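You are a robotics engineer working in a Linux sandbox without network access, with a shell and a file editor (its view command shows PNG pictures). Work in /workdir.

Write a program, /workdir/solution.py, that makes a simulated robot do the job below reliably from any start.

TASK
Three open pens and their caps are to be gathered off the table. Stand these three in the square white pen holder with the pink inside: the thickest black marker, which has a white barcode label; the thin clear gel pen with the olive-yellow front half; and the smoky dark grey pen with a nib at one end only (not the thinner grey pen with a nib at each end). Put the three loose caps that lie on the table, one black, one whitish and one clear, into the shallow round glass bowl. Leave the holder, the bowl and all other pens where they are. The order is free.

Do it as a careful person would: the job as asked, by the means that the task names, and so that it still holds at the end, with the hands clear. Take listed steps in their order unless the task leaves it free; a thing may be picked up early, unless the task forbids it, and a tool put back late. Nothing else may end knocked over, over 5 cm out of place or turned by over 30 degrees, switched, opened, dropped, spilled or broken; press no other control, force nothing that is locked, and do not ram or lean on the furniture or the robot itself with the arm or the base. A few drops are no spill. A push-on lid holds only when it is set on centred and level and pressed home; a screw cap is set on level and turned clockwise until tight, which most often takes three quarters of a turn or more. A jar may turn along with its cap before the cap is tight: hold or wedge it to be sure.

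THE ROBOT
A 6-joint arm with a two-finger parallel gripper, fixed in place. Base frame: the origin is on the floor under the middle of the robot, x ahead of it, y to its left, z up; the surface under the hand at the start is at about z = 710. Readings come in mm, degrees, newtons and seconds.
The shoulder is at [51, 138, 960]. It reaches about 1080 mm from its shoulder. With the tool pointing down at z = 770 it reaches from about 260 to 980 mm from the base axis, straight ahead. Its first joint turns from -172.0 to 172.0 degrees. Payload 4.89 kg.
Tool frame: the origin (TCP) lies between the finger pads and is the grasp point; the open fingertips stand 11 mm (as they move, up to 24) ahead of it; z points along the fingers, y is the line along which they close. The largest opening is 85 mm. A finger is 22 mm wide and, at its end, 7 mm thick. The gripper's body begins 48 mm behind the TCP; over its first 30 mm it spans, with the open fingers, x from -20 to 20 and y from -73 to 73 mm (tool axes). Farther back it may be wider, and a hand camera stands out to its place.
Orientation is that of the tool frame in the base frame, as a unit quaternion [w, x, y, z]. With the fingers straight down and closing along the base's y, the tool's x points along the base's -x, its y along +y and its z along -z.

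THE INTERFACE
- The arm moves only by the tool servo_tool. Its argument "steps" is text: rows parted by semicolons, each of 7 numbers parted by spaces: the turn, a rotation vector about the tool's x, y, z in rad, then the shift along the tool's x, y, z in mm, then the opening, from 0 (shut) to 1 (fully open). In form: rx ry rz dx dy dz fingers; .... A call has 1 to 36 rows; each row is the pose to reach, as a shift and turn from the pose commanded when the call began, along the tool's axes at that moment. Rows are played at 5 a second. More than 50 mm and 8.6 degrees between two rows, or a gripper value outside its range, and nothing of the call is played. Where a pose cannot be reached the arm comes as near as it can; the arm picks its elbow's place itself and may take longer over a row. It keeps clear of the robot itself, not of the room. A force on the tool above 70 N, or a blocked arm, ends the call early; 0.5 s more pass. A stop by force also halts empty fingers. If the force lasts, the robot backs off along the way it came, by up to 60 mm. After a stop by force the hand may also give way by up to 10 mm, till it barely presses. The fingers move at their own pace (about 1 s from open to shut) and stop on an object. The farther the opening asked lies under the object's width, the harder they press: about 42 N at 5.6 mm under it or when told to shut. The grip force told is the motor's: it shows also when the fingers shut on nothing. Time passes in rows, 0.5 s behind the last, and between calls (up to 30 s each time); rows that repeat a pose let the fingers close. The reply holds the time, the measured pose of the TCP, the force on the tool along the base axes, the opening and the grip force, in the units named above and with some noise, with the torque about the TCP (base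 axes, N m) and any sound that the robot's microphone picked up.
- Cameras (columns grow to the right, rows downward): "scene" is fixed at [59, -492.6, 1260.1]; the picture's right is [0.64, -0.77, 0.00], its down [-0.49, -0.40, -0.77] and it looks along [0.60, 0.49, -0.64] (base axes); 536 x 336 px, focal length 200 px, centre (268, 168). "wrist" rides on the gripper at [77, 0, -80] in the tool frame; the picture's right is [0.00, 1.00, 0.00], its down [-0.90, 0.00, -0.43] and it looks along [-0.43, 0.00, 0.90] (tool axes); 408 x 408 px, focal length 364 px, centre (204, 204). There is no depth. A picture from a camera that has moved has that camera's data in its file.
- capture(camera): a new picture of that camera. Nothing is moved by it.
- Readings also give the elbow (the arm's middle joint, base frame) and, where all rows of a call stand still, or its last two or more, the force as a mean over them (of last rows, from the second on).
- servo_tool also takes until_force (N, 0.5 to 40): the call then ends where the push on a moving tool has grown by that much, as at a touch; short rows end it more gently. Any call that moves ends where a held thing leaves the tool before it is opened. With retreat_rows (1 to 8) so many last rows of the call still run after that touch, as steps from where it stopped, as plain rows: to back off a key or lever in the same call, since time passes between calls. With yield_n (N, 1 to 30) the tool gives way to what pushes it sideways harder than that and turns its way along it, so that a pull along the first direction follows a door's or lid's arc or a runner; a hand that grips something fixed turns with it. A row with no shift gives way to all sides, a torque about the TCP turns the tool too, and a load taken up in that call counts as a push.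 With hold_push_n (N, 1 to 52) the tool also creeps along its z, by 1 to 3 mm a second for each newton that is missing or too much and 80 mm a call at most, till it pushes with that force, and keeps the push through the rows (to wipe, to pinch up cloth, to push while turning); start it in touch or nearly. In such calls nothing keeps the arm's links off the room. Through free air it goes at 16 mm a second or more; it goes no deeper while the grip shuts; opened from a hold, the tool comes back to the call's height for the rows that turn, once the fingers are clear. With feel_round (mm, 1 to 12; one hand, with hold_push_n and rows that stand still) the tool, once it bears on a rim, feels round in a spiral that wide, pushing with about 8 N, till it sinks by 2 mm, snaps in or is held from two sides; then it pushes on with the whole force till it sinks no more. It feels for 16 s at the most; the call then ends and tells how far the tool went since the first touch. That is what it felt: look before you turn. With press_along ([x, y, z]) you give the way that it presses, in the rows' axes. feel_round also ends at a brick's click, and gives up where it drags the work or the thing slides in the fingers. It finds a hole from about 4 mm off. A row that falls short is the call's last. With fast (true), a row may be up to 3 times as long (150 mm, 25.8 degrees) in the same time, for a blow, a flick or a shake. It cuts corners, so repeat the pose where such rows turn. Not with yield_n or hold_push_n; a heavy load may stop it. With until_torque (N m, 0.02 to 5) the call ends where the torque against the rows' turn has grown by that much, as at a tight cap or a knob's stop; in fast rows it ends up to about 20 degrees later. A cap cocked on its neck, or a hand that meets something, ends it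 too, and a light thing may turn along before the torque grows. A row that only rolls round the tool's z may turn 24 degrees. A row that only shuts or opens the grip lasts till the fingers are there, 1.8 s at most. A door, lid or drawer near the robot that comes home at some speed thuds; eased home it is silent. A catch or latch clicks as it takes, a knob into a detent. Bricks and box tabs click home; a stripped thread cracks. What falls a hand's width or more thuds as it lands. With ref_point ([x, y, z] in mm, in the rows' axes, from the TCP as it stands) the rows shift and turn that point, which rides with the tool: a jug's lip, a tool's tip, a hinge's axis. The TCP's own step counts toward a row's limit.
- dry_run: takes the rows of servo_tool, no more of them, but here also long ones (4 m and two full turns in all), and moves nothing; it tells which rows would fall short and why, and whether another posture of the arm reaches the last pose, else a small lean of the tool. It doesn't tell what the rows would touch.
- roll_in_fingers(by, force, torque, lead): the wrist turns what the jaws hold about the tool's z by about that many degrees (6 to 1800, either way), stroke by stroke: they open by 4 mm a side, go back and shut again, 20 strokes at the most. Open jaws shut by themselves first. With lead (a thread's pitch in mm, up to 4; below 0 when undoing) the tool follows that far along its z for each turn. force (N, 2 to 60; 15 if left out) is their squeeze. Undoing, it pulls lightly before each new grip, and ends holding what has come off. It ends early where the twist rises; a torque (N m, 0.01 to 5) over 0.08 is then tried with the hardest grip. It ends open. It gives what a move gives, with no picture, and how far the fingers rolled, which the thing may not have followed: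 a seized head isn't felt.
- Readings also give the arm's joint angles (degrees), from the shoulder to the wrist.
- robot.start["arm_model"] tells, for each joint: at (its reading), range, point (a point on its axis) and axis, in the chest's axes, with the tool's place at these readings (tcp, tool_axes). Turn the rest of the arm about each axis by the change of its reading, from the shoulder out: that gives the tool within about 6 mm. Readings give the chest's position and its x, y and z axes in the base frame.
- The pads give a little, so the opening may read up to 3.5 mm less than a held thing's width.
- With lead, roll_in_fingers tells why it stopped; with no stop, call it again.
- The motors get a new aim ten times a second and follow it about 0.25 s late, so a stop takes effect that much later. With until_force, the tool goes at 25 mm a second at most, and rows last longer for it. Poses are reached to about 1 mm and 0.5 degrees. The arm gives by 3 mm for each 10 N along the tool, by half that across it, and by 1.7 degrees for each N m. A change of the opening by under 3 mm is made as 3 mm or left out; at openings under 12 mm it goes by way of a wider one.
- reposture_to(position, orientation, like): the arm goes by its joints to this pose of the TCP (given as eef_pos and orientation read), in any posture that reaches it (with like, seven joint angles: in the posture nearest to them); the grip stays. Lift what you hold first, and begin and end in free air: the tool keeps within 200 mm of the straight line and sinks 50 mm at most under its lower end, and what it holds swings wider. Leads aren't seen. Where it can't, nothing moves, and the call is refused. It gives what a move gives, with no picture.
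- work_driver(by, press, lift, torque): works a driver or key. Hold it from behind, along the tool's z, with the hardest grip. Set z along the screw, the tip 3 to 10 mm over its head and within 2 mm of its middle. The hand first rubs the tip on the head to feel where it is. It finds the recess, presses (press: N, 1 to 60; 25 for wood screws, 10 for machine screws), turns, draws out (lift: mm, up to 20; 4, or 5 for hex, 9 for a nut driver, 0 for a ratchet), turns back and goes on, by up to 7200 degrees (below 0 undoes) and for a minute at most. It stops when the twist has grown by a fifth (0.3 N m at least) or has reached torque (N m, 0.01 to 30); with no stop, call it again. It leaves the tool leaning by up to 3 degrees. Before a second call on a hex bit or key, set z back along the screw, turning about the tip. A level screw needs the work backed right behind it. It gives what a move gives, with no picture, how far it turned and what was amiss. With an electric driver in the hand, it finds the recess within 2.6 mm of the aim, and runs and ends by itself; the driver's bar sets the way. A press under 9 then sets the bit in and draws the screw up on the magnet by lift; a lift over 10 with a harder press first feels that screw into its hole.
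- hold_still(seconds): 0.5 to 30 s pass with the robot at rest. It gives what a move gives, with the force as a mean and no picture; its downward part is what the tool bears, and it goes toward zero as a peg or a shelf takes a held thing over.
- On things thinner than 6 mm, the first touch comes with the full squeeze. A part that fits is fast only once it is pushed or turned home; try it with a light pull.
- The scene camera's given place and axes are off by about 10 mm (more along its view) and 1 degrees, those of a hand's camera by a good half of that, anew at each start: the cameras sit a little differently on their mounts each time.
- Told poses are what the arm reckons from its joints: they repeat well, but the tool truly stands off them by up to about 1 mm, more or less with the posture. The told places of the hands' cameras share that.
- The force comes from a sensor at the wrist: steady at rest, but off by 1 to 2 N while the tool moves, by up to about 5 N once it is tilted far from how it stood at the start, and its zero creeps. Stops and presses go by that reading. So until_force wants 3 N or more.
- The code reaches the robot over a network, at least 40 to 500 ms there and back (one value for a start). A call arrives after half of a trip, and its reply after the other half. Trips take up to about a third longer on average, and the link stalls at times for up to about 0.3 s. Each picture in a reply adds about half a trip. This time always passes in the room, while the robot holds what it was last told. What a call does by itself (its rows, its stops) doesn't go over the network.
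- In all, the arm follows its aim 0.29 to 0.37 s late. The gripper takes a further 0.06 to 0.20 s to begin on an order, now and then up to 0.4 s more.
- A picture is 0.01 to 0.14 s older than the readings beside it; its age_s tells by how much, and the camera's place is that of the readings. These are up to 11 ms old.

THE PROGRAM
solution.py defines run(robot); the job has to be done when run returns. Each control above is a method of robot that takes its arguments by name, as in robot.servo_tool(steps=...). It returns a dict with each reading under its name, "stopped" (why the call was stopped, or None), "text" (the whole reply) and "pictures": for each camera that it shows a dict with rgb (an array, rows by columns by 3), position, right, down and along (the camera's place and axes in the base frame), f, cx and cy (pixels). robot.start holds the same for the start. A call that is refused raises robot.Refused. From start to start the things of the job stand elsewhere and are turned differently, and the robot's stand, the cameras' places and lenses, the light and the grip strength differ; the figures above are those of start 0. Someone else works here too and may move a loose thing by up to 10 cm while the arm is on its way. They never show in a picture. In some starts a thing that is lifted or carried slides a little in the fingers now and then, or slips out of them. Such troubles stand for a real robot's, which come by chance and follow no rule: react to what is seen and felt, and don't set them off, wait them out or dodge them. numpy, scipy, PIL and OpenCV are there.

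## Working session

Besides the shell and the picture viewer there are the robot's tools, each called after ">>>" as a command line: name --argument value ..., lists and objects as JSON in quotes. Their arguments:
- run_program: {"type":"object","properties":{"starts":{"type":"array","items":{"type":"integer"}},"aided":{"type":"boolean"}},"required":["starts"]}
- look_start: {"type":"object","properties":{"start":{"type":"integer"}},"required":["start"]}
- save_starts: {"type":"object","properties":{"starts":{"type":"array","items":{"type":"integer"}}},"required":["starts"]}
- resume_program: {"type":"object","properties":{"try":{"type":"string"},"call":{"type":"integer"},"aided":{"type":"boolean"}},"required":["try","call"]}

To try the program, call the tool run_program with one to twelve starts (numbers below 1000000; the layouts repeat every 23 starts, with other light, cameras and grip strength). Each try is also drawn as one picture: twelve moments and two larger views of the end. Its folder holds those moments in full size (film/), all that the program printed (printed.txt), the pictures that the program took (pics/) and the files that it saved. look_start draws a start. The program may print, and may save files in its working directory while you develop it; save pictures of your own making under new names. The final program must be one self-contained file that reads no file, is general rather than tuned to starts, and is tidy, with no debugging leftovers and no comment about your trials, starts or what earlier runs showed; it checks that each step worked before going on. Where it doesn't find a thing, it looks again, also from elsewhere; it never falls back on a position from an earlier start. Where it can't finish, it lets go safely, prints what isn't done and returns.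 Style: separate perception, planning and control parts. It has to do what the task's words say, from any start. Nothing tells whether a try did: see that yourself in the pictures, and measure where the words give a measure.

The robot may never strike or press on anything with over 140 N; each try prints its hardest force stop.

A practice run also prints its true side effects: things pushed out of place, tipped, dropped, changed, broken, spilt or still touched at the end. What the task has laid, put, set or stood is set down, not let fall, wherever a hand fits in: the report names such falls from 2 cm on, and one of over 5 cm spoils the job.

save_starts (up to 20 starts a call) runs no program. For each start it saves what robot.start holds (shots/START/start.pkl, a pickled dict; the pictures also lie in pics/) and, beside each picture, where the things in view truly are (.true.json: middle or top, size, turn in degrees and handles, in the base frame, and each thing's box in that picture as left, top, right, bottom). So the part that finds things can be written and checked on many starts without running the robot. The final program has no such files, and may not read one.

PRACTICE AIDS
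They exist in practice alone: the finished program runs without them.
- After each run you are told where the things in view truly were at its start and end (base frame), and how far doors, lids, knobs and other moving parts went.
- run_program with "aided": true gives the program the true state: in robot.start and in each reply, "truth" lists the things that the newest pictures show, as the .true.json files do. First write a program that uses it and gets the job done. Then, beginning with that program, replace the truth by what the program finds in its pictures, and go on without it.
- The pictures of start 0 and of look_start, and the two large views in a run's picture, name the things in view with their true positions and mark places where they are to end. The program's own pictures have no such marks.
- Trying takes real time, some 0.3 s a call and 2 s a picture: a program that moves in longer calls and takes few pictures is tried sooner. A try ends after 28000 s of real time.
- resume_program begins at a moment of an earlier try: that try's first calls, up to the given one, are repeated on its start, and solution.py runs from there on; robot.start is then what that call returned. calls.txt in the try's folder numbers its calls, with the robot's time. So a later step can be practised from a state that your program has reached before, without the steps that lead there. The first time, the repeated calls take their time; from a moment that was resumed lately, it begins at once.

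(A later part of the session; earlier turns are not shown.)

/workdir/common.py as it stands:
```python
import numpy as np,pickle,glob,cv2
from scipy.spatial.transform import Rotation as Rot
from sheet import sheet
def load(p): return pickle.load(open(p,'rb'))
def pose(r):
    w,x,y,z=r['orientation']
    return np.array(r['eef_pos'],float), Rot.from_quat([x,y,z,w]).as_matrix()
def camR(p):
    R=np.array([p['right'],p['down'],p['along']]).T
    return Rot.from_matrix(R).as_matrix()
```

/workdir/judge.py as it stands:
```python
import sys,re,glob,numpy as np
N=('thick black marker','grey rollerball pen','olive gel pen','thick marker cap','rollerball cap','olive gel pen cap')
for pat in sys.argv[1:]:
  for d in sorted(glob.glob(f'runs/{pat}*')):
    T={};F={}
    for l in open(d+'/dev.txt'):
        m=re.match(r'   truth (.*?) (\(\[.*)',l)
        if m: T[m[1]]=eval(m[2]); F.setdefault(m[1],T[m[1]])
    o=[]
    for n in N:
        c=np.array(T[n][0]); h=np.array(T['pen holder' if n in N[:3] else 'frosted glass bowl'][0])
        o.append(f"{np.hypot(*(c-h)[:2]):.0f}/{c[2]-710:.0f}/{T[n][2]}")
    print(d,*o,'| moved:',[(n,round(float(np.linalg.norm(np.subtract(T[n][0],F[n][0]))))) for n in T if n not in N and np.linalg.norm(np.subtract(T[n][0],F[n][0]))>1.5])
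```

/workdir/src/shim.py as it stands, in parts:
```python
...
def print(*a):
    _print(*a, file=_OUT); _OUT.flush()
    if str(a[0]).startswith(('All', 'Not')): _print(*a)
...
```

>>> run_program --starts '[404,405,406]' --aided true

```text
start 404: the program ran to its end; ended at 804 s after 323 calls; force stops 0; side effects: none; picture: runs/032_start404/film.png
truly, at the start (base frame, mm): thick black marker middle [632.0, -97.0, 718.0], turned -97.0 degrees; pen holder middle [862.0, -88.0, 761.0], turned -153.0 degrees; thick marker cap middle [642.0, -388.0, 717.0], turned -125.0 degrees; frosted glass bowl middle [278.0, -523.0, 730.0], turned -84.0 degrees; grey rollerball pen middle [634.0, -35.0, 715.0], turned -92.0 degrees; rollerball cap middle [604.0, -392.0, 715.0], turned 12.0 degrees; olive gel pen middle [633.0, -71.0, 714.0], turned -94.0 degrees; short grey twin marker cap middle [560.0, -277.0, 721.0], turned 92.0 degrees; broad pen nib middle [576.0, -134.0, 714.0], turned to 0.0 degrees (shut 0.0, open 2.0); short red twin marker cap middle [558.0, -270.0, 714.0], turned 92.0 degrees; white gel pen middle [586.0, -244.0, 714.0], turned -90.0 degrees; frosted gel pen middle [600.0, -220.0, 714.0], turned -97.0 degrees; short fine liner cap middle [556.0, -299.0, 714.0], turned 90.0 degrees; blue gel pen middle [590.0, -286.0, 719.0], turned -89.0 degrees; long double marker cap middle [602.0, -117.0, 716.0], turned 81.0 degrees; red gel pen middle [592.0, -280.0, 714.0], turned -88.0 degrees
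truly, at the end (base frame, mm): pen holder middle [862.0, -88.0, 761.0], turned -153.0 degrees; thick marker cap middle [274.0, -549.0, 725.0], turned 135.0 degrees; frosted glass bowl middle [277.0, -525.0, 730.0], turned -85.0 degrees; rollerball cap middle [267.0, -515.0, 724.0], turned -37.0 degrees; olive gel pen cap middle [300.0, -514.0, 722.0], turned 141.0 degrees; black charcoal pencil middle [608.0, -259.0, 714.0], turned -88.0 degrees
truly, parts that move: broad pen nib turns from 0 (shut) to 2 (open) degrees: 0 at the start, 0 to 0 on the way, 0 at the end; album cover turns from 0 (shut) to 178 (open) degrees: -0 at the start, -0 to -0 on the way, -0 at the end; third album page turns from 0 (shut) to 152 (open) degrees: -0 at the start, -0 to -0 on the way, -0 at the end; pen button slides from 0 (shut) to 5 (open) mm: -0 at the start, -0 to -0 on the way, -0 at the end
All three pens stand in the holder and all three caps lie in the bowl.

start 405: the program ran to its end; ended at 736 s after 358 calls; force stops 0; side effects: olive pen/cap was dropped, not set down; olive gel pen cap was let fall 8 cm into its place; picture: runs/032_start405/film.png
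truly, at the start (base frame, mm): thick black marker middle [582.0, -97.0, 718.0], turned -97.0 degrees; pen holder middle [733.0, -206.0, 761.0], turned 89.0 degrees; thick marker cap middle [592.0, -387.0, 717.0], turned -125.0 degrees; frosted glass bowl middle [251.0, -296.0, 730.0], turned 35.0 degrees; grey rollerball pen middle [584.0, -35.0, 715.0], turned -92.0 degrees; rollerball cap middle [554.0, -392.0, 715.0], turned 12.0 degrees; olive gel pen middle [583.0, -71.0, 714.0], turned -94.0 degrees; olive gel pen cap middle [700.0, -436.0, 714.0], turned 81.0 degrees; short grey twin marker cap middle [510.0, -276.0, 721.0], turned 92.0 degrees; short black twin marker cap middle [508.0, -318.0, 714.0], turned 90.0 degrees; short fine liner cap middle [506.0, -299.0, 714.0], turned 90.0 degrees; blue gel pen middle [540.0, -286.0, 719.0], turned -89.0 degrees; short red twin marker cap middle [508.0, -270.0, 714.0], turned 92.0 degrees; black gel pen middle [548.0, -308.0, 714.0], turned -90.0 degrees; red gel pen middle [543.0, -280.0, 714.0], turned -88.0 degrees; grey twin marker middle [574.0, -274.0, 721.0], turned -88.0 degrees
truly, at the end (base frame, mm): thick black marker middle [756.0, -193.0, 774.0], turned 91.0 degrees; pen holder middle [735.0, -206.0, 761.0], turned 89.0 degrees; thick marker cap middle [240.0, -317.0, 725.0], turned 127.0 degrees; frosted glass bowl middle [251.0, -296.0, 730.0], turned 35.0 degrees; rollerball cap middle [239.0, -284.0, 723.0], turned -52.0 degrees; olive gel pen cap middle [257.0, -289.0, 722.0], turned -54.0 degrees; short red twin marker cap middle [508.0, -270.0, 714.0], turned 92.0 degrees; white gel pen middle [536.0, -244.0, 714.0], turned -90.0 degrees; blue gel pen middle [540.0, -286.0, 719.0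], turned -89.0 degrees; red gel pen middle [543.0, -280.0, 714.0], turned -88.0 degrees; frosted gel pen middle [550.0, -219.0, 714.0], turned -97.0 degrees; black gel pen middle [548.0, -308.0, 714.0], turned -90.0 degrees; black charcoal pencil middle [558.0, -259.0, 714.0], turned -88.0 degrees; grey twin marker middle [574.0, -274.0, 721.0], turned -88.0 degrees; red twin marker middle [573.0, -268.0, 715.0], turned -88.0 degrees; dark sketching pencil middle [569.0, -291.0, 714.0], turned -90.0 degrees
truly, parts that move: broad pen nib turns from 0 (shut) to 2 (open) degrees: 0 at the start, 0 to 0 on the way, 0 at the end; album cover turns from 0 (shut) to 178 (open) degrees: -0 at the start, -0 to -0 on the way, -0 at the end; pen button slides from 0 (shut) to 5 (open) mm: -0 at the start, -0 to -0 on the way, -0 at the end
All three pens stand in the holder and all three caps lie in the bowl.

start 406: the program ran to its end; ended at 1033 s after 522 calls; force stops 0; side effects: none; picture: runs/032_start406/film.png
truly, at the start (base frame, mm): thick black marker middle [682.0, -97.0, 718.0], turned -97.0 degrees; pen holder middle [923.0, -46.0, 761.0], turned -79.0 degrees; thick marker cap middle [692.0, -388.0, 717.0], turned -125.0 degrees; frosted glass bowl middle [329.0, -319.0, 730.0], turned 129.0 degrees; grey rollerball pen middle [684.0, -35.0, 715.0], turned -92.0 degrees; rollerball cap middle [654.0, -392.0, 715.0], turned 12.0 degrees; olive gel pen middle [683.0, -71.0, 714.0], turned -94.0 degrees; olive gel pen cap middle [800.0, -436.0, 714.0], turned 81.0 degrees; short grey twin marker cap middle [610.0, -277.0, 721.0], turned 92.0 degrees; short red twin marker cap middle [608.0, -270.0, 714.0], turned 92.0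 degrees; white gel pen middle [636.0, -244.0, 714.0], turned -90.0 degrees; short fine liner cap middle [606.0, -299.0, 714.0], turned 90.0 degrees; blue gel pen middle [640.0, -286.0, 719.0], turned -89.0 degrees; short black twin marker cap middle [608.0, -319.0, 714.0], turned 90.0 degrees; frosted gel pen middle [650.0, -220.0, 714.0], turned -97.0 degrees; broad pen nib middle [626.0, -134.0, 714.0], turned to 0.0 degrees (shut 0.0, open 2.0)
truly, at the end (base frame, mm): thick black marker middle [936.0, -28.0, 774.0], turned 106.0 degrees; pen holder middle [923.0, -46.0, 761.0], turned -79.0 degrees; thick marker cap middle [310.0, -343.0, 726.0], turned -54.0 degrees; frosted glass bowl middle [324.0, -318.0, 730.0], turned 131.0 degrees; grey rollerball pen middle [948.0, -62.0, 772.0], turned 95.0 degrees; rollerball cap middle [311.0, -303.0, 723.0], turned -51.0 degrees; olive gel pen cap middle [348.0, -312.0, 722.0], turned -52.0 degrees; short fine liner cap middle [606.0, -299.0, 714.0], turned 90.0 degrees; blue gel pen middle [640.0, -286.0, 719.0], turned -89.0 degrees; white gel pen middle [636.0, -244.0, 714.0], turned -90.0 degrees; red gel pen middle [642.0, -280.0, 714.0], turned -88.0 degrees; frosted gel pen middle [650.0, -220.0, 714.0], turned -97.0 degrees; black charcoal pencil middle [658.0, -259.0, 714.0], turned -88.0 degrees; grey twin marker middle [674.0, -274.0, 721.0], turned -88.0 degrees; black twin marker middle [672.0, -319.0, 714.0], turned -90.0 degrees; long double marker cap middle [652.0, -117.0, 716.0], turned 81.0 degrees
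truly, parts that move: broad pen nib turns from 0 (shut) to 2 (open) degrees: 0 at the start, 0 to 0 on the way, 0 at the end; album cover turns from 0 (shut) to 178 (open) degrees: -0 at the start, -0 to -0 on the way, -0 at the end; pen button slides from 0 (shut) to 5 (open) mm: -0 at the start, -0 to -0 on the way, -0 at the end
All three pens stand in the holder and all three caps lie in the bowl.
```

```bash
cd /workdir && python3 story.py 032; python3 judge.py 032; grep -n "grip \|SLIP\|slipp\|DROPPED\|covered" runs/032_start405/dev.txt | grep -v "pick/grip" | tail -22
```

```text
runs/032_start404 24/65/168 29/62/171 21/71/169 24/15/91 14/14/90 25/12/90 | moved: [('frosted glass bowl', 2)]
runs/032_start405 25/64/166 29/62/171 21/71/168 24/15/91 17/13/90 9/12/90 | moved: [('pen holder', 2)]
runs/032_start406 22/64/166 30/62/171 19/70/166 29/16/91 20/13/90 25/12/90 | moved: [('frosted glass bowl', 5)]
124:    grip black marker 57 180 -25 True score 0.67 room [124, 215]
169:covered 1179
188:    grip smoky grey pen 54 180 -25 True score 0.72 room [157, 255]
219:covered 370
238:    grip olive gel pen 59 180 -25 True score 0.89 room [139, 229]
271:covered 227
288:    grip black cap 0 0 0 True score 0.54 room [112, 200]
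308:black cap: DROPPED near
328:    grip black cap 0 180 0 True score 0.64 room [276, 103]
359:covered 930
376:    grip whitish cap 6 180 0 True score 0.63 room [140, 205]
397:whitish cap: DROPPED near
418:    grip whitish cap 6 180 0 True score 0.45 room [275, 19]
448:covered 634
466:    grip clear cap 0 180 0 True score 0.8 room [127, 310]
487:clear cap: DROPPED near
492:covered 0
507:    grip clear cap 9 0 -25 False score 0.69 room [323, 3]
538:    grip clear cap 0 0 0 True score 0.76 room [287, 368]
561:covered 389Traceback (most recent call last):
  File "/workdir/story.py", line 11, in <module>
    out.append(f'[#{pic} {m[2]},{m[4]}{"" if m[5]=="T" else "s"} {m[6][1:]}'+(f' r{m[7][:-2]}' if float(m[7])<60 else '')+']')
                                                                                                  ~~~~~^^^^^^
ValueError: could not convert string to float: '[171,'
```

```bash
cd /workdir && sed -i "s/room (\\\\S+)',l)/room \\\\[(.*)\\\\]',l)/; s/(f' r{m\[7\]\[:-2\]}' if float(m\[7\])<60 else '')/(f' r{min(eval(m[7]))}' if min(eval(m[7]))<60 else '')/" story.py && python3 story.py 032; sed -n '478,575p' runs/032_start405/dev.txt | cut -c1-170
```

```text
runs/032_start404 
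 black marker: [#19 57,-25 .67] g16.4 IN 
 smoky grey pen: [#24 54,-25 .72] g0.0 missed [#28 54,-25 .74] g10.4 IN 
 olive gel pen: [#33 59,-25 .88] g8.0 IN 
 black cap: [#38 0,0 .54] g16.8 D-near [#43 0,0 .59 r4] g17.2 IN 
 whitish cap: [#47 6,0 .53] g11.6 D-near [#51 -6,0 .37 r14] g11.6 IN 
 clear cap: [#55 0,0 .79] g10.8 D-near [#58 14,0 .82 r2] g10.4 IN
runs/032_start405 
 black marker: [#19 57,-25 .67] g16.3 IN 
 smoky grey pen: [#25 54,-25 .72] g10.3 IN 
 olive gel pen: [#30 59,-25 .89] g8.0 IN 
 black cap: [#35 0,0 .54] g16.7 D-near [#39 0,0 .64] g17.1 IN 
 whitish cap: [#43 6,0 .63] g11.8 D-near [#47 6,0 .45 r19] g11.8 IN 
 clear cap: [#51 0,0 .8] g8.7 D-near [#55 9,-25s .69 r3] g10.6 ASIDE [#58 0,0 .76] g10.6 IN
runs/032_start406 
 black marker: [#19 57,-25 .65] g16.4 IN 
 smoky grey pen: [#24 54,-25 .79] g10.5 IN 
 olive gel pen: [#29 59,-25 .92] g8.0 IN 
 black cap: [#34 0,0 .59] g17.2 D-near it lies out of reach [#40 16,-12s .5 r-2] blocked it lies out of reach [#45 16,-12s .46 r-1] blocked [#48 16,-12s .49 r-2] blocked [#51 16,-12s .47 r-1] blocked [#54 16,-12s .46 r-1] blocked [#57 16,-12s .51 r-2] blocked [#60 16,-12s .52 r-1] blocked 
 whitish cap: [#62 6,0 .68] g11.1 D-near [#66 -7,0s .51 r-3] blocked [#69 16,-12s .37 r11] g54.0 the held thing left the tool; the commanded pose is now the measured o [#72 16,-12s .36 r8] g54.0 ASIDE [#75 -6,0 .65] g13.2 IN 
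 clear cap: [#79 0,0 .77] g8.8 D-near [#83 0,0 .5 r31] g8.8 IN 
 black cap: [#87 11,0 .65 r9] g16.0 IN
294 deliver/pick/inject/travel/move 606.5 [361.7, -345.2, 898.8] 8.7 [0.4, -0.1, -0.9] -157.2 
   truth olive gel pen cap ([361.0, -344.0, 877.0], -180.0, 89)
295 deliver/pick/inject/travel/move 607.9 [329.3, -312.7, 898.8] 8.7 [0.5, 0.1, -0.8] -157.6 
   truth olive gel pen cap ([329.0, -311.0, 877.0], 178.0, 88)
296 deliver/pick/inject/travel/move 610.0 [328.8, -313.0, 781.0] 8.7 [0.4, 0.2, -0.7] -157.6 
   truth olive gel pen cap ([328.0, -312.0, 761.0], 176.0, 89)
297 deliver/pick/inject/release/set_fingers 611.4 [328.8, -313.0, 781.0] 28.5 [0.4, 0.3, -0.6] -157.6 
   truth olive gel pen cap ([328.0, -329.0, 714.0], 177.0, 90)
298 deliver/pick/inject/rise/move 614.8 [329.4, -313.3, 899.1] 28.5 [0.0, 0.1, -1.2] -157.5 
clear cap: DROPPED near
299 deliver/has_more/look_from/travel/move 616.3 [361.6, -345.2, 899.3] 85.1 [-0.2, 0.4, -1.0] -157.2 
300 deliver/has_more/look_from/travel/move 620.1 [393.4, -307.3, 877.1] 85.1 [-2.7, 0.7, -0.4] -91.8 
301 deliver/has_more/look_from/travel/move 621.9 [315.8, -243.7, 877.2] 85.1 [-1.9, 0.4, -0.5] -87.0 
302 deliver/has_more/look_from/look/picture PIC 52
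covered 0
304 deliver/locate/search/close_in/tour/look_from/travel/move 623.5 [315.3, -244.8, 877.4] 85.1 [-1.8, 0.3, -0.6] -86.6 
305 deliver/locate/search/close_in/tour/look_from/look/picture PIC 53
    find_bowls  [([251.7, -294.4], 0.0, 0.67)]
307 deliver/search/close_in/tour/look_from/travel/move 625.5 [392.6, -307.2, 877.2] 85.1 [-2.8, 0.9, -0.5] -91.0 
308 deliver/search/close_in/tour/look_from/travel/move 629.1 [348.9, -358.1, 885.9] 85.1 [0.5, 0.1, -0.7] -61.6 
309 deliver/search/close_in/tour/look_from/travel/move 630.8 [301.4, -309.1, 886.6] 85.1 [0.2, -0.3, -0.9] -60.5 
310 deliver/search/close_in/tour/look_from/look/picture PIC 54
    find_sticks clear cap [([328.3, -327.9], 267.6, 0.8)]
312 deliver/hover/look_from/travel/move 632.8 [348.8, -357.9, 886.9] 85.1 [-0.1, -0.2, -0.8] -60.8 
313 deliver/hover/look_from/travel/move 638.0 [361.1, -346.5, 896.7] 85.1 [2.6, -0.7, -1.6] 18.8 
314 deliver/hover/look_from/travel/move 639.5 [352.7, -337.9, 897.3] 85.1 [3.2, -0.8, -1.3] 19.2 
315 deliver/hover/look_from/travel/move 641.3 [352.6, -338.1, 801.7] 85.1 [2.5, -0.1, -0.7] 19.5 
316 deliver/hover/look_from/look/picture PIC 55
    find_sticks clear cap [([329.5, -328.2], 267.6, 0.69)]
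    grip clear cap 9 0 -25 False score 0.69 room [323, 3]
317 deliver/pick/pick/move 643.8 [329.2, -337.5, 786.0] 19.8 [2.7, -1.1, -1.2] 16.7 
318 deliver/pick/pick/feel 649.8 [329.7, -337.2, 736.7] 19.8 [2.5, -0.6, -0.4] 16.6 stopped in row 27: the force on the tool changed by as much as was asked; the commande
319 deliver/pick/pick/move 651.2 [328.4, -337.7, 737.6] 19.8 [3.1, -0.7, -1.2] 16.4 
320 deliver/pick/pick/grip/set_fingers 652.7 [328.5, -337.6, 737.7] 10.6 [3.0, -0.4, -0.6] 16.7 
   truth olive gel pen cap ([329.0, -330.0, 714.0], 178.0, 90)
321 deliver/pick/pick/move 655.1 [329.2, -337.9, 791.1] 10.6 [2.9, -0.6, -1.6] 16.5 
   truth olive gel pen cap ([330.0, -330.0, 768.0], 178.0, 90)
323 deliver/lay_aside/lower_to/travel/move 657.0 [329.2, -337.4, 897.0] 10.6 [2.6, -0.6, -1.9] 16.5 
   truth olive gel pen cap ([329.0, -329.0, 874.0], 178.0, 90)
324 deliver/lay_aside/lower_to/travel/move 661.9 [499.0, 90.9, 898.2] 10.6 [3.0, -0.5, -1.3] 71.2 
   truth olive gel pen cap ([499.0, 99.0, 875.0], 178.0, 89)
325 deliver/lay_aside/lower_to/travel/move 663.9 [498.0, 91.9, 767.3] 10.6 [2.6, -0.1, -1.2] 71.3 
   truth olive gel pen cap ([498.0, 100.0, 744.0], 178.0, 89)
326 deliver/lay_aside/lower_to/feel 668.0 [498.4, 92.0, 737.9] 10.6 [2.8, -0.4, -1.4] 71.7 stopped in row 17: the force on the tool changed by as much as was asked; the c
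   truth olive gel pen cap ([499.0, 100.0, 714.0], 178.0, 90)
327 deliver/lay_aside/release/set_fingers 669.2 [498.4, 92.0, 737.9] 15.2 [2.6, -0.5, -1.3] 71.7 
328 deliver/lay_aside/rise/move 671.8 [498.2, 92.1, 786.7] 15.2 [2.7, -0.4, -1.7] 71.7 
330 deliver/locate/search/close_in/tour/look_from/travel/move 673.9 [498.0, 91.7, 897.2] 85.1 [3.3, -0.4, -1.6] 71.7 
331 deliver/locate/search/close_in/tour/look_from/travel/move 680.1 [394.5, -306.2, 876.3] 85.1 [-2.5, 1.2, -1.0] -90.9 
332 deliver/locate/search/close_in/tour/look_from/travel/move 682.0 [315.3, -244.3, 876.5] 85.1 [-2.2, 0.3, -0.6] -87.1 
333 deliver/locate/search/close_in/tour/look_from/look/picture PIC 56
    find_bowls  [([251.8, -295.2], 0.0, 0.71)]
335 deliver/search/close_in/tour/look_from/travel/move 683.6 [315.3, -244.1, 897.2] 85.1 [-2.0, 0.6, -1.1] -87.1 
336 deliver/search/close_in/tour/look_from/travel/move 685.4 [393.2, -307.1, 896.8] 85.1 [-2.8, 1.0, -0.5] -91.7 
337 deliver/search/close_in/tour/look_from/travel/move 692.5 [497.6, 129.6, 887.9] 85.1 [0.8, -0.2, -0.6] 88.5 
338 deliver/search/close_in/tour/look_from/look/picture PIC 57
    find_sticks clear cap [([499.8, 101.9], 268.5, 0.56), ([572.9, 215.1], 265.5, 0.11)]
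340 deliver/hover/look_from/travel/move 694.6 [475.3, 102.3, 799.6] 85.1 [-0.1, 1.2, -0.5] 87.3 
341 deliver/hover/look_from/look/picture PIC 58
    find_sticks clear cap [([499.8, 102.9], 268.8, 0.76)]
    grip clear cap 0 0 0 True score 0.76 room [287, 368]
342 deliver/pick/pick/move 697.1 [499.2, 103.1, 779.1] 20.9 [0.0, 0.2, -0.8] 87.5 
343 deliver/pick/pick/feel 702.7 [499.5, 103.7, 734.2] 20.9 [0.1, 0.0, -0.8] 86.9 stopped in row 25: the force on the tool changed by as much as was asked; the commanded 
344 deliver/pick/pick/move 704.2 [500.2, 102.0, 735.2] 20.9 [0.0, 0.6, -0.6] 87.4 
345 deliver/pick/pick/grip/set_fingers 705.8 [500.2, 102.0, 735.2] 10.6 [0.1, 0.6, -0.3] 87.4 
   truth olive gel pen cap ([500.0, 100.0, 714.0], 178.0, 90)
346 deliver/pick/pick/move 708.2 [499.8, 103.1, 788.9] 10.6 [0.5, 0.6, -1.1] 87.0 
   truth olive gel pen cap ([499.0, 101.0, 768.0], 179.0, 90)
348 deliver/receive/locate/search/close_in/tour/look_from/travel/move 710.4 [499.0, 102.8, 899.5] 10.6 [-0.3, 0.7, -1.4] 87.0 
   truth olive gel pen cap ([499.0, 101.0, 879.0], 179.0, 90)
349 deliver/receive/locate/search/close_in/tour/look_from/travel/move 717.6 [394.6, -307.0, 875.3] 5.3 [-2.1, 0.8, -0.6] -91.5 
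   truth olive gel pen cap ([413.0, -288.0, 908.0], -56.0, 63)
350 deliver/receive/locate/search/close_in/tour/look_from/travel/move 719.4 [315.9, -244.3, 876.7] 5.3 [-1.9, 0.6, -1.0] -86.9 
   truth olive gel pen cap ([337.0, -228.0, 909.0], -62.0, 63)
351 deliver/receive/locate/search/close_in/tour/look_from/look/picture PIC 59
    find_bowls  [([251.4, -295.1], 0.0, 0.77)]
352 deliver/receive/move 722.0 [276.9, -289.2, 790.1] 5.3 [0.1, 1.2, -0.6] -113.0 
353 deliver/receive/feel 727.9 [276.7, -289.3, 741.8] 5.3 [0.0, 0.4, -0.4] -113.1 stopped in row 27: the force on the tool changed by as much as was asked; the commanded 
354 deliver/receive/release/set_fingers 729.2 [277.2, -288.5, 742.2] 10.3 [0.1, -0.1, 1.1] -112.9 
355 deliver/receive/rise/move 732.2 [276.5, -288.4, 803.4] 10.3 [0.0, 0.7, -1.3] -113.1 
356 deliver/has_more/look_from/travel/move 734.2 [317.0, -244.0, 877.4] 85.1 [-2.6, 0.7, -1.0] -86.5 
357 deliver/has_more/look_from/look/picture PIC 60
   truth olive gel pen cap ([257.0, -289.0, 722.0], -54.0, 90)
covered 389
358 rise/move 736.0 [316.7, -243.5, 946.6] 85.1 [-2.1, 0.9, -1.1] -86.5 
All three pens stand in the holder and all three caps lie in the bowl.
cpu 36
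```

```bash
cd /workdir && cat > gaps.py <<'EOF'
import re,glob,collections
st=collections.Counter(); odd=[]
for f in sorted(glob.glob('runs/*/dev.txt')):
    g0=None; seq=[]
    for l in open(f):
        m=re.match(r'(\d+) (\S+) ([\d.]+) \[.*?\] ([\d.]+) \[',l)
        if not m: continue
        who,g=m[2],float(m[4])
        if 'grip/set_fingers' in who or who.endswith('grip'):
            g0=g if g>4 else None; seq=[]; 
            if g0: st[round(g0)]+=1
        elif g0:
            if 'release' in who or g>g0+4 : 
                if seq and max(abs(x-g0) for x in seq)>1.2: odd.append((f[5:-8],g0,sorted(set(seq),key=seq.index)))
                g0=None
            elif g<2: 
                odd.append((f[5:-8],g0,sorted(set(seq),key=seq.index),'slip')); g0=None
            else: seq.append(g)
print(sorted(st.items()))
for o in odd: print(*o)
EOF
python3 gaps.py | cut -c1-150; grep -n "held thing left" -B6 -A12 runs/032_start406/dev.txt | cut -c1-200 | head -50
```

```text
[(6, 4), (7, 1), (8, 73), (9, 17), (10, 98), (11, 36), (12, 38), (13, 7), (14, 8), (15, 3), (16, 67), (17, 56), (54, 2)]
009_start1 16.4 [16.4] slip
009_start1 10.4 [10.4, 8.4]
010_start10 8.1 [] slip
010_start10 8.1 [] slip
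010_start10 10.4 [8.9]
011_start12 8.1 [] slip
011_start12 10.8 [10.8, 4.5]
011_start16 8.0 [8.0] slip
011_start16 8.0 [8.0] slip
012_start21 7.9 [7.9] slip
012_start21 7.9 [7.9] slip
012_start21 7.9 [] slip
012_start21 7.9 [] slip
012_start22 7.9 [] slip
012_start24 10.4 [10.4, 8.4]
012_start26 7.9 [7.9] slip
012_start26 13.3 [13.3] slip
012_start26 10.8 [8.3]
016_start12 16.5 [16.5] slip
021_start26 6.1 [] slip
021_start26 10.1 [10.1, 8.6]
022_start200 16.5 [] slip
022_start202 13.6 [] slip
022_start204 13.6 [13.6, 11.2]
022_start205 10.9 [10.9, 8.5]
022_start207 13.7 [13.7] slip
022_start207 10.3 [10.3, 8.7]
022_start208 10.1 [10.1, 8.4]
022_start210 10.4 [] slip
026_start303 10.4 [10.4] slip
026_start303 13.7 [13.7, 11.6]
032_start405 10.6 [10.6, 5.3]
032_start406 54.0 [30.9] slip
542-375 deliver/pick/pick/move 731.4 [397.9, -332.1, 768.4] 69.9 [1.0, 0.2, 0.4] -46.6 
543-376 deliver/pick/pick/feel 736.6 [397.9, -331.9, 728.4] 69.9 [0.9, 1.8, 1.9] -46.6 stopped in row 23: the force on the tool changed by as much as was asked; the commanded pose now lies on the row'
544-377 deliver/pick/pick/move 738.1 [398.7, -332.9, 733.5] 69.9 [1.0, 0.5, -0.1] -46.8 
545-378 deliver/pick/pick/grip/set_fingers 739.8 [398.7, -332.9, 733.5] 54.0 [1.0, 0.3, -0.4] -46.8 
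546-   truth thick marker cap ([411.0, -336.0, 718.0], -146.0, 91)
547-   truth rollerball cap ([389.0, -332.0, 715.0], -8.0, 90)
548:379 deliver/pick/pick/move 741.5 [398.0, -331.9, 780.9] 30.9 [0.7, 0.4, -0.3] -47.1 stopped in row 7: the held thing left the tool; the commanded pose is now the measured one
549-   truth thick marker cap ([413.0, -335.0, 718.0], -147.0, 91)
550-   truth frosted glass bowl ([326.0, -319.0, 730.0], 131.0, 0)
551-   truth rollerball cap ([391.0, -322.0, 715.0], -11.0, 90)
552:whitish cap: a move was stopped (stopped in row 7: the held thing left the tool; the commanded pose is now the measured one)
553-380 free_hand/lower_to/travel/move 743.0 [398.7, -332.8, 763.1] 0.0 [0.9, 0.8, 0.6] -46.8 
554-381 free_hand/release/set_fingers 744.3 [398.7, -332.8, 763.2] 6.1 [0.8, 0.8, 0.5] -46.8 
555-382 free_hand/rise/move 748.1 [399.4, -333.7, 898.8] 6.1 [0.6, 0.6, 0.1] -46.8 
556-384 deliver/locate/search/close_in/tour/look_from/travel/move 750.7 [399.4, -333.7, 898.7] 85.3 [0.5, 0.5, -0.2] -46.8 
557-385 deliver/locate/search/close_in/tour/look_from/travel/move 754.2 [411.7, -282.7, 877.5] 85.3 [1.7, -0.5, 0.6] -81.7 
558-386 deliver/locate/search/close_in/tour/look_from/travel/move 755.6 [391.2, -268.0, 877.0] 85.3 [0.9, 0.1, 0.7] -80.5 
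559-387 deliver/locate/search/close_in/tour/look_from/look/picture PIC 70
560-    find_bowls  [([324.0, -317.9], 0.0, 0.87)]
561-389 deliver/search/close_in/tour/look_from/travel/move 757.5 [411.5, -283.1, 876.9] 85.3 [0.6, 0.1, 0.5] -81.7 
562-390 deliver/search/close_in/tour/look_from/travel/move 764.6 [396.1, -305.1, 892.5] 85.3 [0.6, 0.7, -0.3] 37.3 
563-391 deliver/search/close_in/tour/look_from/travel/move 766.1 [393.5, -304.7, 893.7] 85.3 [0.1, 0.4, 0.6] 37.6 
564-392 deliver/search/close_in/tour/look_from/look/picture PIC 71
```

```bash
cd /workdir && grep -n "\] 4.5 \[" -B8 -A14 runs/011_start12/dev.txt | cut -c1-170 | head -40; cat lp.py; python3 lp.py 032_start405 58,59,60
```

```text
352-    find_sticks clear cap [([748.4, -437.2], 171.4, 0.8)]
353-197 gather/deliver/pick/move 500.0 [749.2, -437.3, 759.9] 20.7 [-0.1, 0.1, 0.8] -33.2 
354-198 gather/deliver/pick/feel 504.1 [747.7, -437.4, 734.6] 20.4 [0.6, 0.2, 0.6] -33.4 stopped in row 16: the force on the tool changed by as much as was asked; the com
355-199 gather/deliver/pick/move 506.0 [748.3, -436.7, 735.5] 20.7 [0.7, -0.4, 0.3] -33.2 
356-200 gather/deliver/pick/grip/set_fingers 507.8 [748.3, -436.8, 735.5] 10.8 [0.5, -0.2, 0.1] -33.2 
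357-   truth olive gel pen cap ([750.0, -437.0, 715.0], 81.0, 90)
358-201 gather/deliver/pick/move 510.6 [748.4, -438.1, 789.1] 10.8 [0.0, -0.8, 0.1] -33.5 
359-   truth olive gel pen cap ([750.0, -438.0, 768.0], 81.0, 90)
360:203 gather/deliver/receive/locate/search/close_in/tour/look_from/travel/rise/move 513.5 [748.2, -437.6, 898.9] 4.5 [0.3, -0.7, -0.5] -33.5 
361-   truth olive gel pen cap ([750.0, -438.0, 925.0], -124.0, 99)
362-clear cap: it slipped out of the fingers
363-205 gather/deliver/search/close_in/tour/look_from/travel/move 515.8 [721.1, -433.0, 885.9] 85.2 [0.4, -0.9, 1.1] -33.5 
364-   truth olive gel pen cap ([474.0, -454.0, 714.0], 72.0, 90)
365-206 gather/deliver/search/close_in/tour/look_from/look/picture PIC 44
366-    find_sticks clear cap [([669.4, -328.6], 5.9, 0.08), ([906.2, -350.9], 216.1, 0.08)]
367-208 gather/deliver/search/all_leads/tour/look_from/travel/move 519.8 [748.7, -357.2, 1027.4] 85.2 [0.1, -0.3, 0.1] -6.9 
368-209 gather/deliver/search/all_leads/tour/look_from/look/picture PIC 45
369-211 gather/deliver/search/all_leads/tour/look_from/travel/move 523.4 [678.4, -477.6, 1027.6] 85.2 [0.8, -0.1, 0.6] -16.6 
370-212 gather/deliver/search/all_leads/tour/look_from/look/picture PIC 46
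371-    find_sticks clear cap [([916.0, -334.3], 221.9, 0.12), ([786.1, -177.1], 63.9, 0.11)]
372-    find_sticks clear cap [([1001.8, -619.9], 65.1, 0.11), ([995.0, -631.2], 58.3, 0.1)]
373-214 gather/deliver/search/all_leads/survey/tour/look_from/travel/move 533.2 [395.2, 262.4, 1020.6] 85.2 [0.4, -0.6, 0.6] 8.9 
374-215 gather/deliver/search/all_leads/survey/tour/look_from/travel/move 537.4 [253.0, 298.4, 1017.4] 85.2 [0.8, -0.8, 0.2] 14.0 
import sys
from common import *
L=load(f'runs/{sys.argv[1]}/log.pkl'); idx=[int(x) for x in sys.argv[2].split(',')]
sheet([np.clip(L[i][1]['pictures']['wrist']['rgb']*max(1,130/np.median(L[i][1]['pictures']['wrist']['rgb'])),0,255).astype('u1') for i in idx],'v/a.png',min(4,len(idx)),int(sys.argv[3]) if len(sys.argv)>3 else 340,[f'{i} '+'/'.join(L[i][0].split('/')[1:3]) for i in idx])
```

```bash
cd /workdir && python3 lp.py 032_start405 58,59,60 408 && cp v/a.png v/b.png && python3 lp.py 032_start406 38,39,40,66,69,87 340; grep -n "truth thick marker cap\|truth frosted glass" runs/032_start406/dev.txt | sed -n '1,30p' | cut -c1-100
```

```text
3:   truth thick marker cap ([692.0, -388.0, 717.0], -125.0, 91)
4:   truth frosted glass bowl ([329.0, -319.0, 730.0], 129.0, 0)
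281:   truth thick marker cap ([692.0, -388.0, 717.0], -125.0, 92)
283:   truth thick marker cap ([691.0, -388.0, 771.0], -125.0, 91)
285:   truth thick marker cap ([691.0, -388.0, 881.0], -125.0, 92)
287:   truth thick marker cap ([403.0, -319.0, 881.0], -111.0, 91)
289:   truth thick marker cap ([402.0, -319.0, 764.0], -111.0, 92)
291:   truth thick marker cap ([403.0, -324.0, 717.0], -147.0, 91)
439:   truth frosted glass bowl ([328.0, -319.0, 730.0], 129.0, 0)
442:   truth frosted glass bowl ([328.0, -319.0, 730.0], 130.0, 0)
461:   truth frosted glass bowl ([327.0, -319.0, 730.0], 130.0, 0)
503:   truth thick marker cap ([409.0, -320.0, 718.0], -147.0, 91)
521:   truth thick marker cap ([410.0, -320.0, 718.0], -148.0, 91)
546:   truth thick marker cap ([411.0, -336.0, 718.0], -146.0, 91)
549:   truth thick marker cap ([413.0, -335.0, 718.0], -147.0, 91)
550:   truth frosted glass bowl ([326.0, -319.0, 730.0], 131.0, 0)
578:   truth frosted glass bowl ([324.0, -318.0, 730.0], 131.0, 0)
731:   truth thick marker cap ([412.0, -335.0, 718.0], -148.0, 92)
733:   truth thick marker cap ([412.0, -335.0, 772.0], -148.0, 91)
735:   truth thick marker cap ([412.0, -334.0, 882.0], -148.0, 91)
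737:   truth thick marker cap ([398.0, -297.0, 866.0], -33.0, 67)
739:   truth thick marker cap ([373.0, -279.0, 866.0], -35.0, 66)
743:   truth thick marker cap ([309.0, -342.0, 772.0], -54.0, 91)
745:   truth thick marker cap ([309.0, -342.0, 726.0], -54.0, 91)
747:   truth thick marker cap ([310.0, -343.0, 726.0], -54.0, 91)
```

View /workdir/v/b.png

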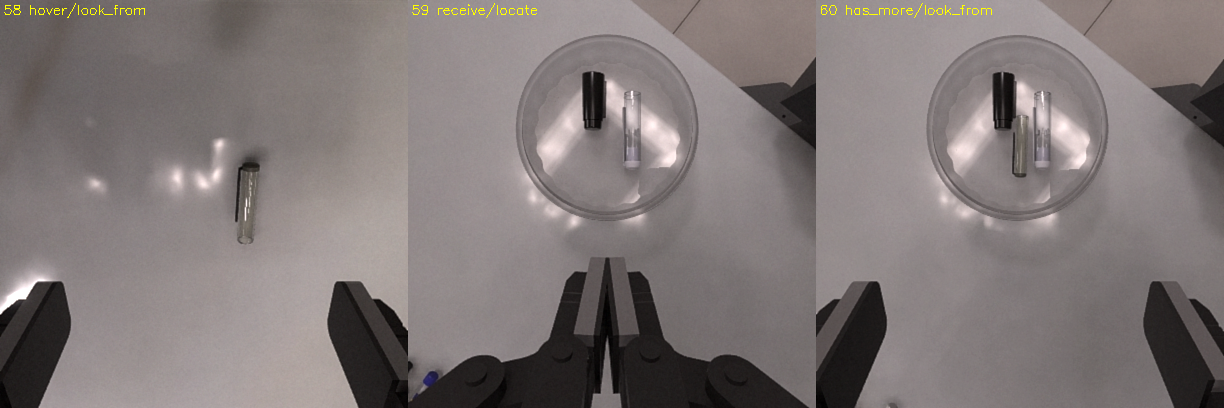

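View /workdir/v/a.png

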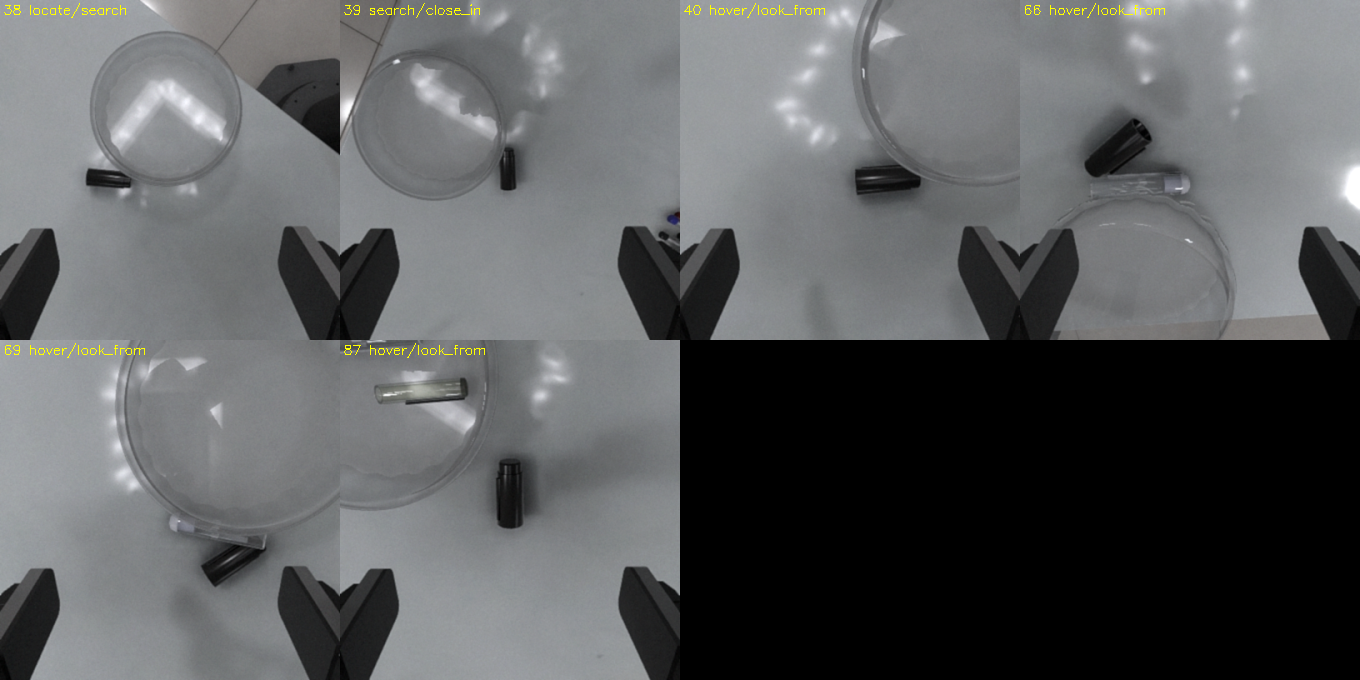

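```bash
cd /workdir && grep -n "grip \|pick/feel" runs/032_start406/dev.txt | sed -n '9,28p' | cut -c1-120; grep -h "truth" runs/032_start406/dev.txt | sed -n 1,3p; python3 - <<'EOF'
import json,glob
for f in sorted(glob.glob('/workdir/shots/0/pics/*.true.json')):
    for t in json.load(open(f)) if isinstance(json.load(open(f)),list) else json.load(open(f)).get('things',[]):
        if any(k in t['name'] for k in ('bowl','holder','thick marker cap','rollerball cap','olive gel pen cap')): print({k:v for k,v in t.items() if k!='box'})
EOF
```

```text
325:    grip black cap 16 90 -12 False score 0.5 room [452, -2]
327:201 deliver/pick/pick/feel 419.3 [409.3, -320.2, 769.9] 46.0 [1.2, 0.9, 0.8] -85.0 stopped in row 7: the force on th
359:    grip black cap 16 90 -12 False score 0.46 room [452, -1]
361:232 deliver/pick/pick/feel 471.6 [408.9, -319.6, 769.9] 46.0 [0.9, 0.5, 0.9] -83.2 stopped in row 7: the force on th
378:    grip black cap 16 90 -12 False score 0.49 room [452, -2]
380:249 deliver/pick/pick/feel 500.4 [409.6, -319.6, 770.0] 46.0 [1.5, 0.6, 0.8] -84.9 stopped in row 7: the force on th
397:    grip black cap 16 90 -12 False score 0.47 room [452, -1]
399:266 deliver/pick/pick/feel 528.6 [408.8, -319.7, 769.9] 46.0 [1.5, 0.5, 0.5] -84.1 stopped in row 7: the force on th
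417:    grip black cap 16 90 -12 False score 0.46 room [452, -1]
419:284 deliver/pick/pick/feel 559.3 [408.9, -319.7, 770.0] 46.0 [1.4, 0.8, 1.2] -83.1 stopped in row 7: the force on th
436:    grip black cap 16 90 -12 False score 0.51 room [451, -2]
438:301 deliver/pick/pick/feel 588.2 [410.2, -319.9, 768.9] 46.0 [0.7, -0.1, 0.0] -84.5 stopped in row 8: the force on t
458:    grip black cap 16 90 -12 False score 0.52 room [452, -1]
460:319 deliver/pick/pick/feel 617.6 [408.8, -319.5, 769.8] 46.4 [0.7, 0.4, -0.2] -84.8 stopped in row 7: the force on t
481:    grip whitish cap 6 180 0 True score 0.68 room [309, 219]
483:330 deliver/pick/pick/feel 641.0 [652.9, -399.4, 733.7] 28.8 [0.5, 0.1, 0.4] 36.3 stopped in row 25: the force on th
517:    grip whitish cap -7 90 0 False score 0.51 room [454, -3]
520:357 deliver/pick/pick/feel 692.6 [389.6, -330.2, 765.9] 70.8 [1.6, -0.4, 1.9] 115.6 stopped in row 2: the force on t
541:    grip whitish cap 16 -90 -12 False score 0.37 room [473, 11]
543:376 deliver/pick/pick/feel 736.6 [397.9, -331.9, 728.4] 69.9 [0.9, 1.8, 1.9] -46.6 stopped in row 23: the force on t
   truth thick black marker ([682.0, -97.0, 718.0], -97.0, 90)
   truth pen holder ([923.0, -46.0, 761.0], -79.0, 0)
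   truth thick marker cap ([692.0, -388.0, 717.0], -125.0, 91)
{'name': 'pen holder', 'centre': [857.0, -121.0, 761.0], 'size': [76.0, 76.0, 102.0], 'yaw': 6.0, 'tilt': 0, 'foot_top_z': [710.0, 812.0]}
{'name': 'thick marker cap', 'centre': [592.0, -388.0, 717.0], 'size': [17.0, 15.0, 38.0], 'yaw': -125.0, 'tilt': 91, 'foot_top_z': [709.0, 725.0]}
{'name': 'frosted glass bowl', 'centre': [262.0, -325.0, 730.0], 'size': [122.0, 119.0, 41.0], 'yaw': 160.0, 'tilt': 0, 'foot_top_z': [710.0, 751.0]}
{'name': 'rollerball cap', 'centre': [554.0, -392.0, 715.0], 'size': [14.0, 12.0, 54.0], 'yaw': 12.0, 'tilt': 90, 'foot_top_z': [707.0, 724.0]}
{'name': 'pen holder', 'centre': [857.0, -121.0, 761.0], 'size': [76.0, 76.0, 102.0], 'yaw': 6.0, 'tilt': 0, 'foot_top_z': [710.0, 812.0]}
{'name': 'thick marker cap', 'centre': [592.0, -388.0, 717.0], 'size': [17.0, 15.0, 38.0], 'yaw': -125.0, 'tilt': 91, 'foot_top_z': [709.0, 725.0]}
{'name': 'frosted glass bowl', 'centre': [262.0, -325.0, 730.0], 'size': [122.0, 119.0, 41.0], 'yaw': 160.0, 'tilt': 0, 'foot_top_z': [710.0, 751.0]}
{'name': 'rollerball cap', 'centre': [554.0, -392.0, 715.0], 'size': [14.0, 12.0, 54.0], 'yaw': 12.0, 'tilt': 90, 'foot_top_z': [707.0, 724.0]}
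```

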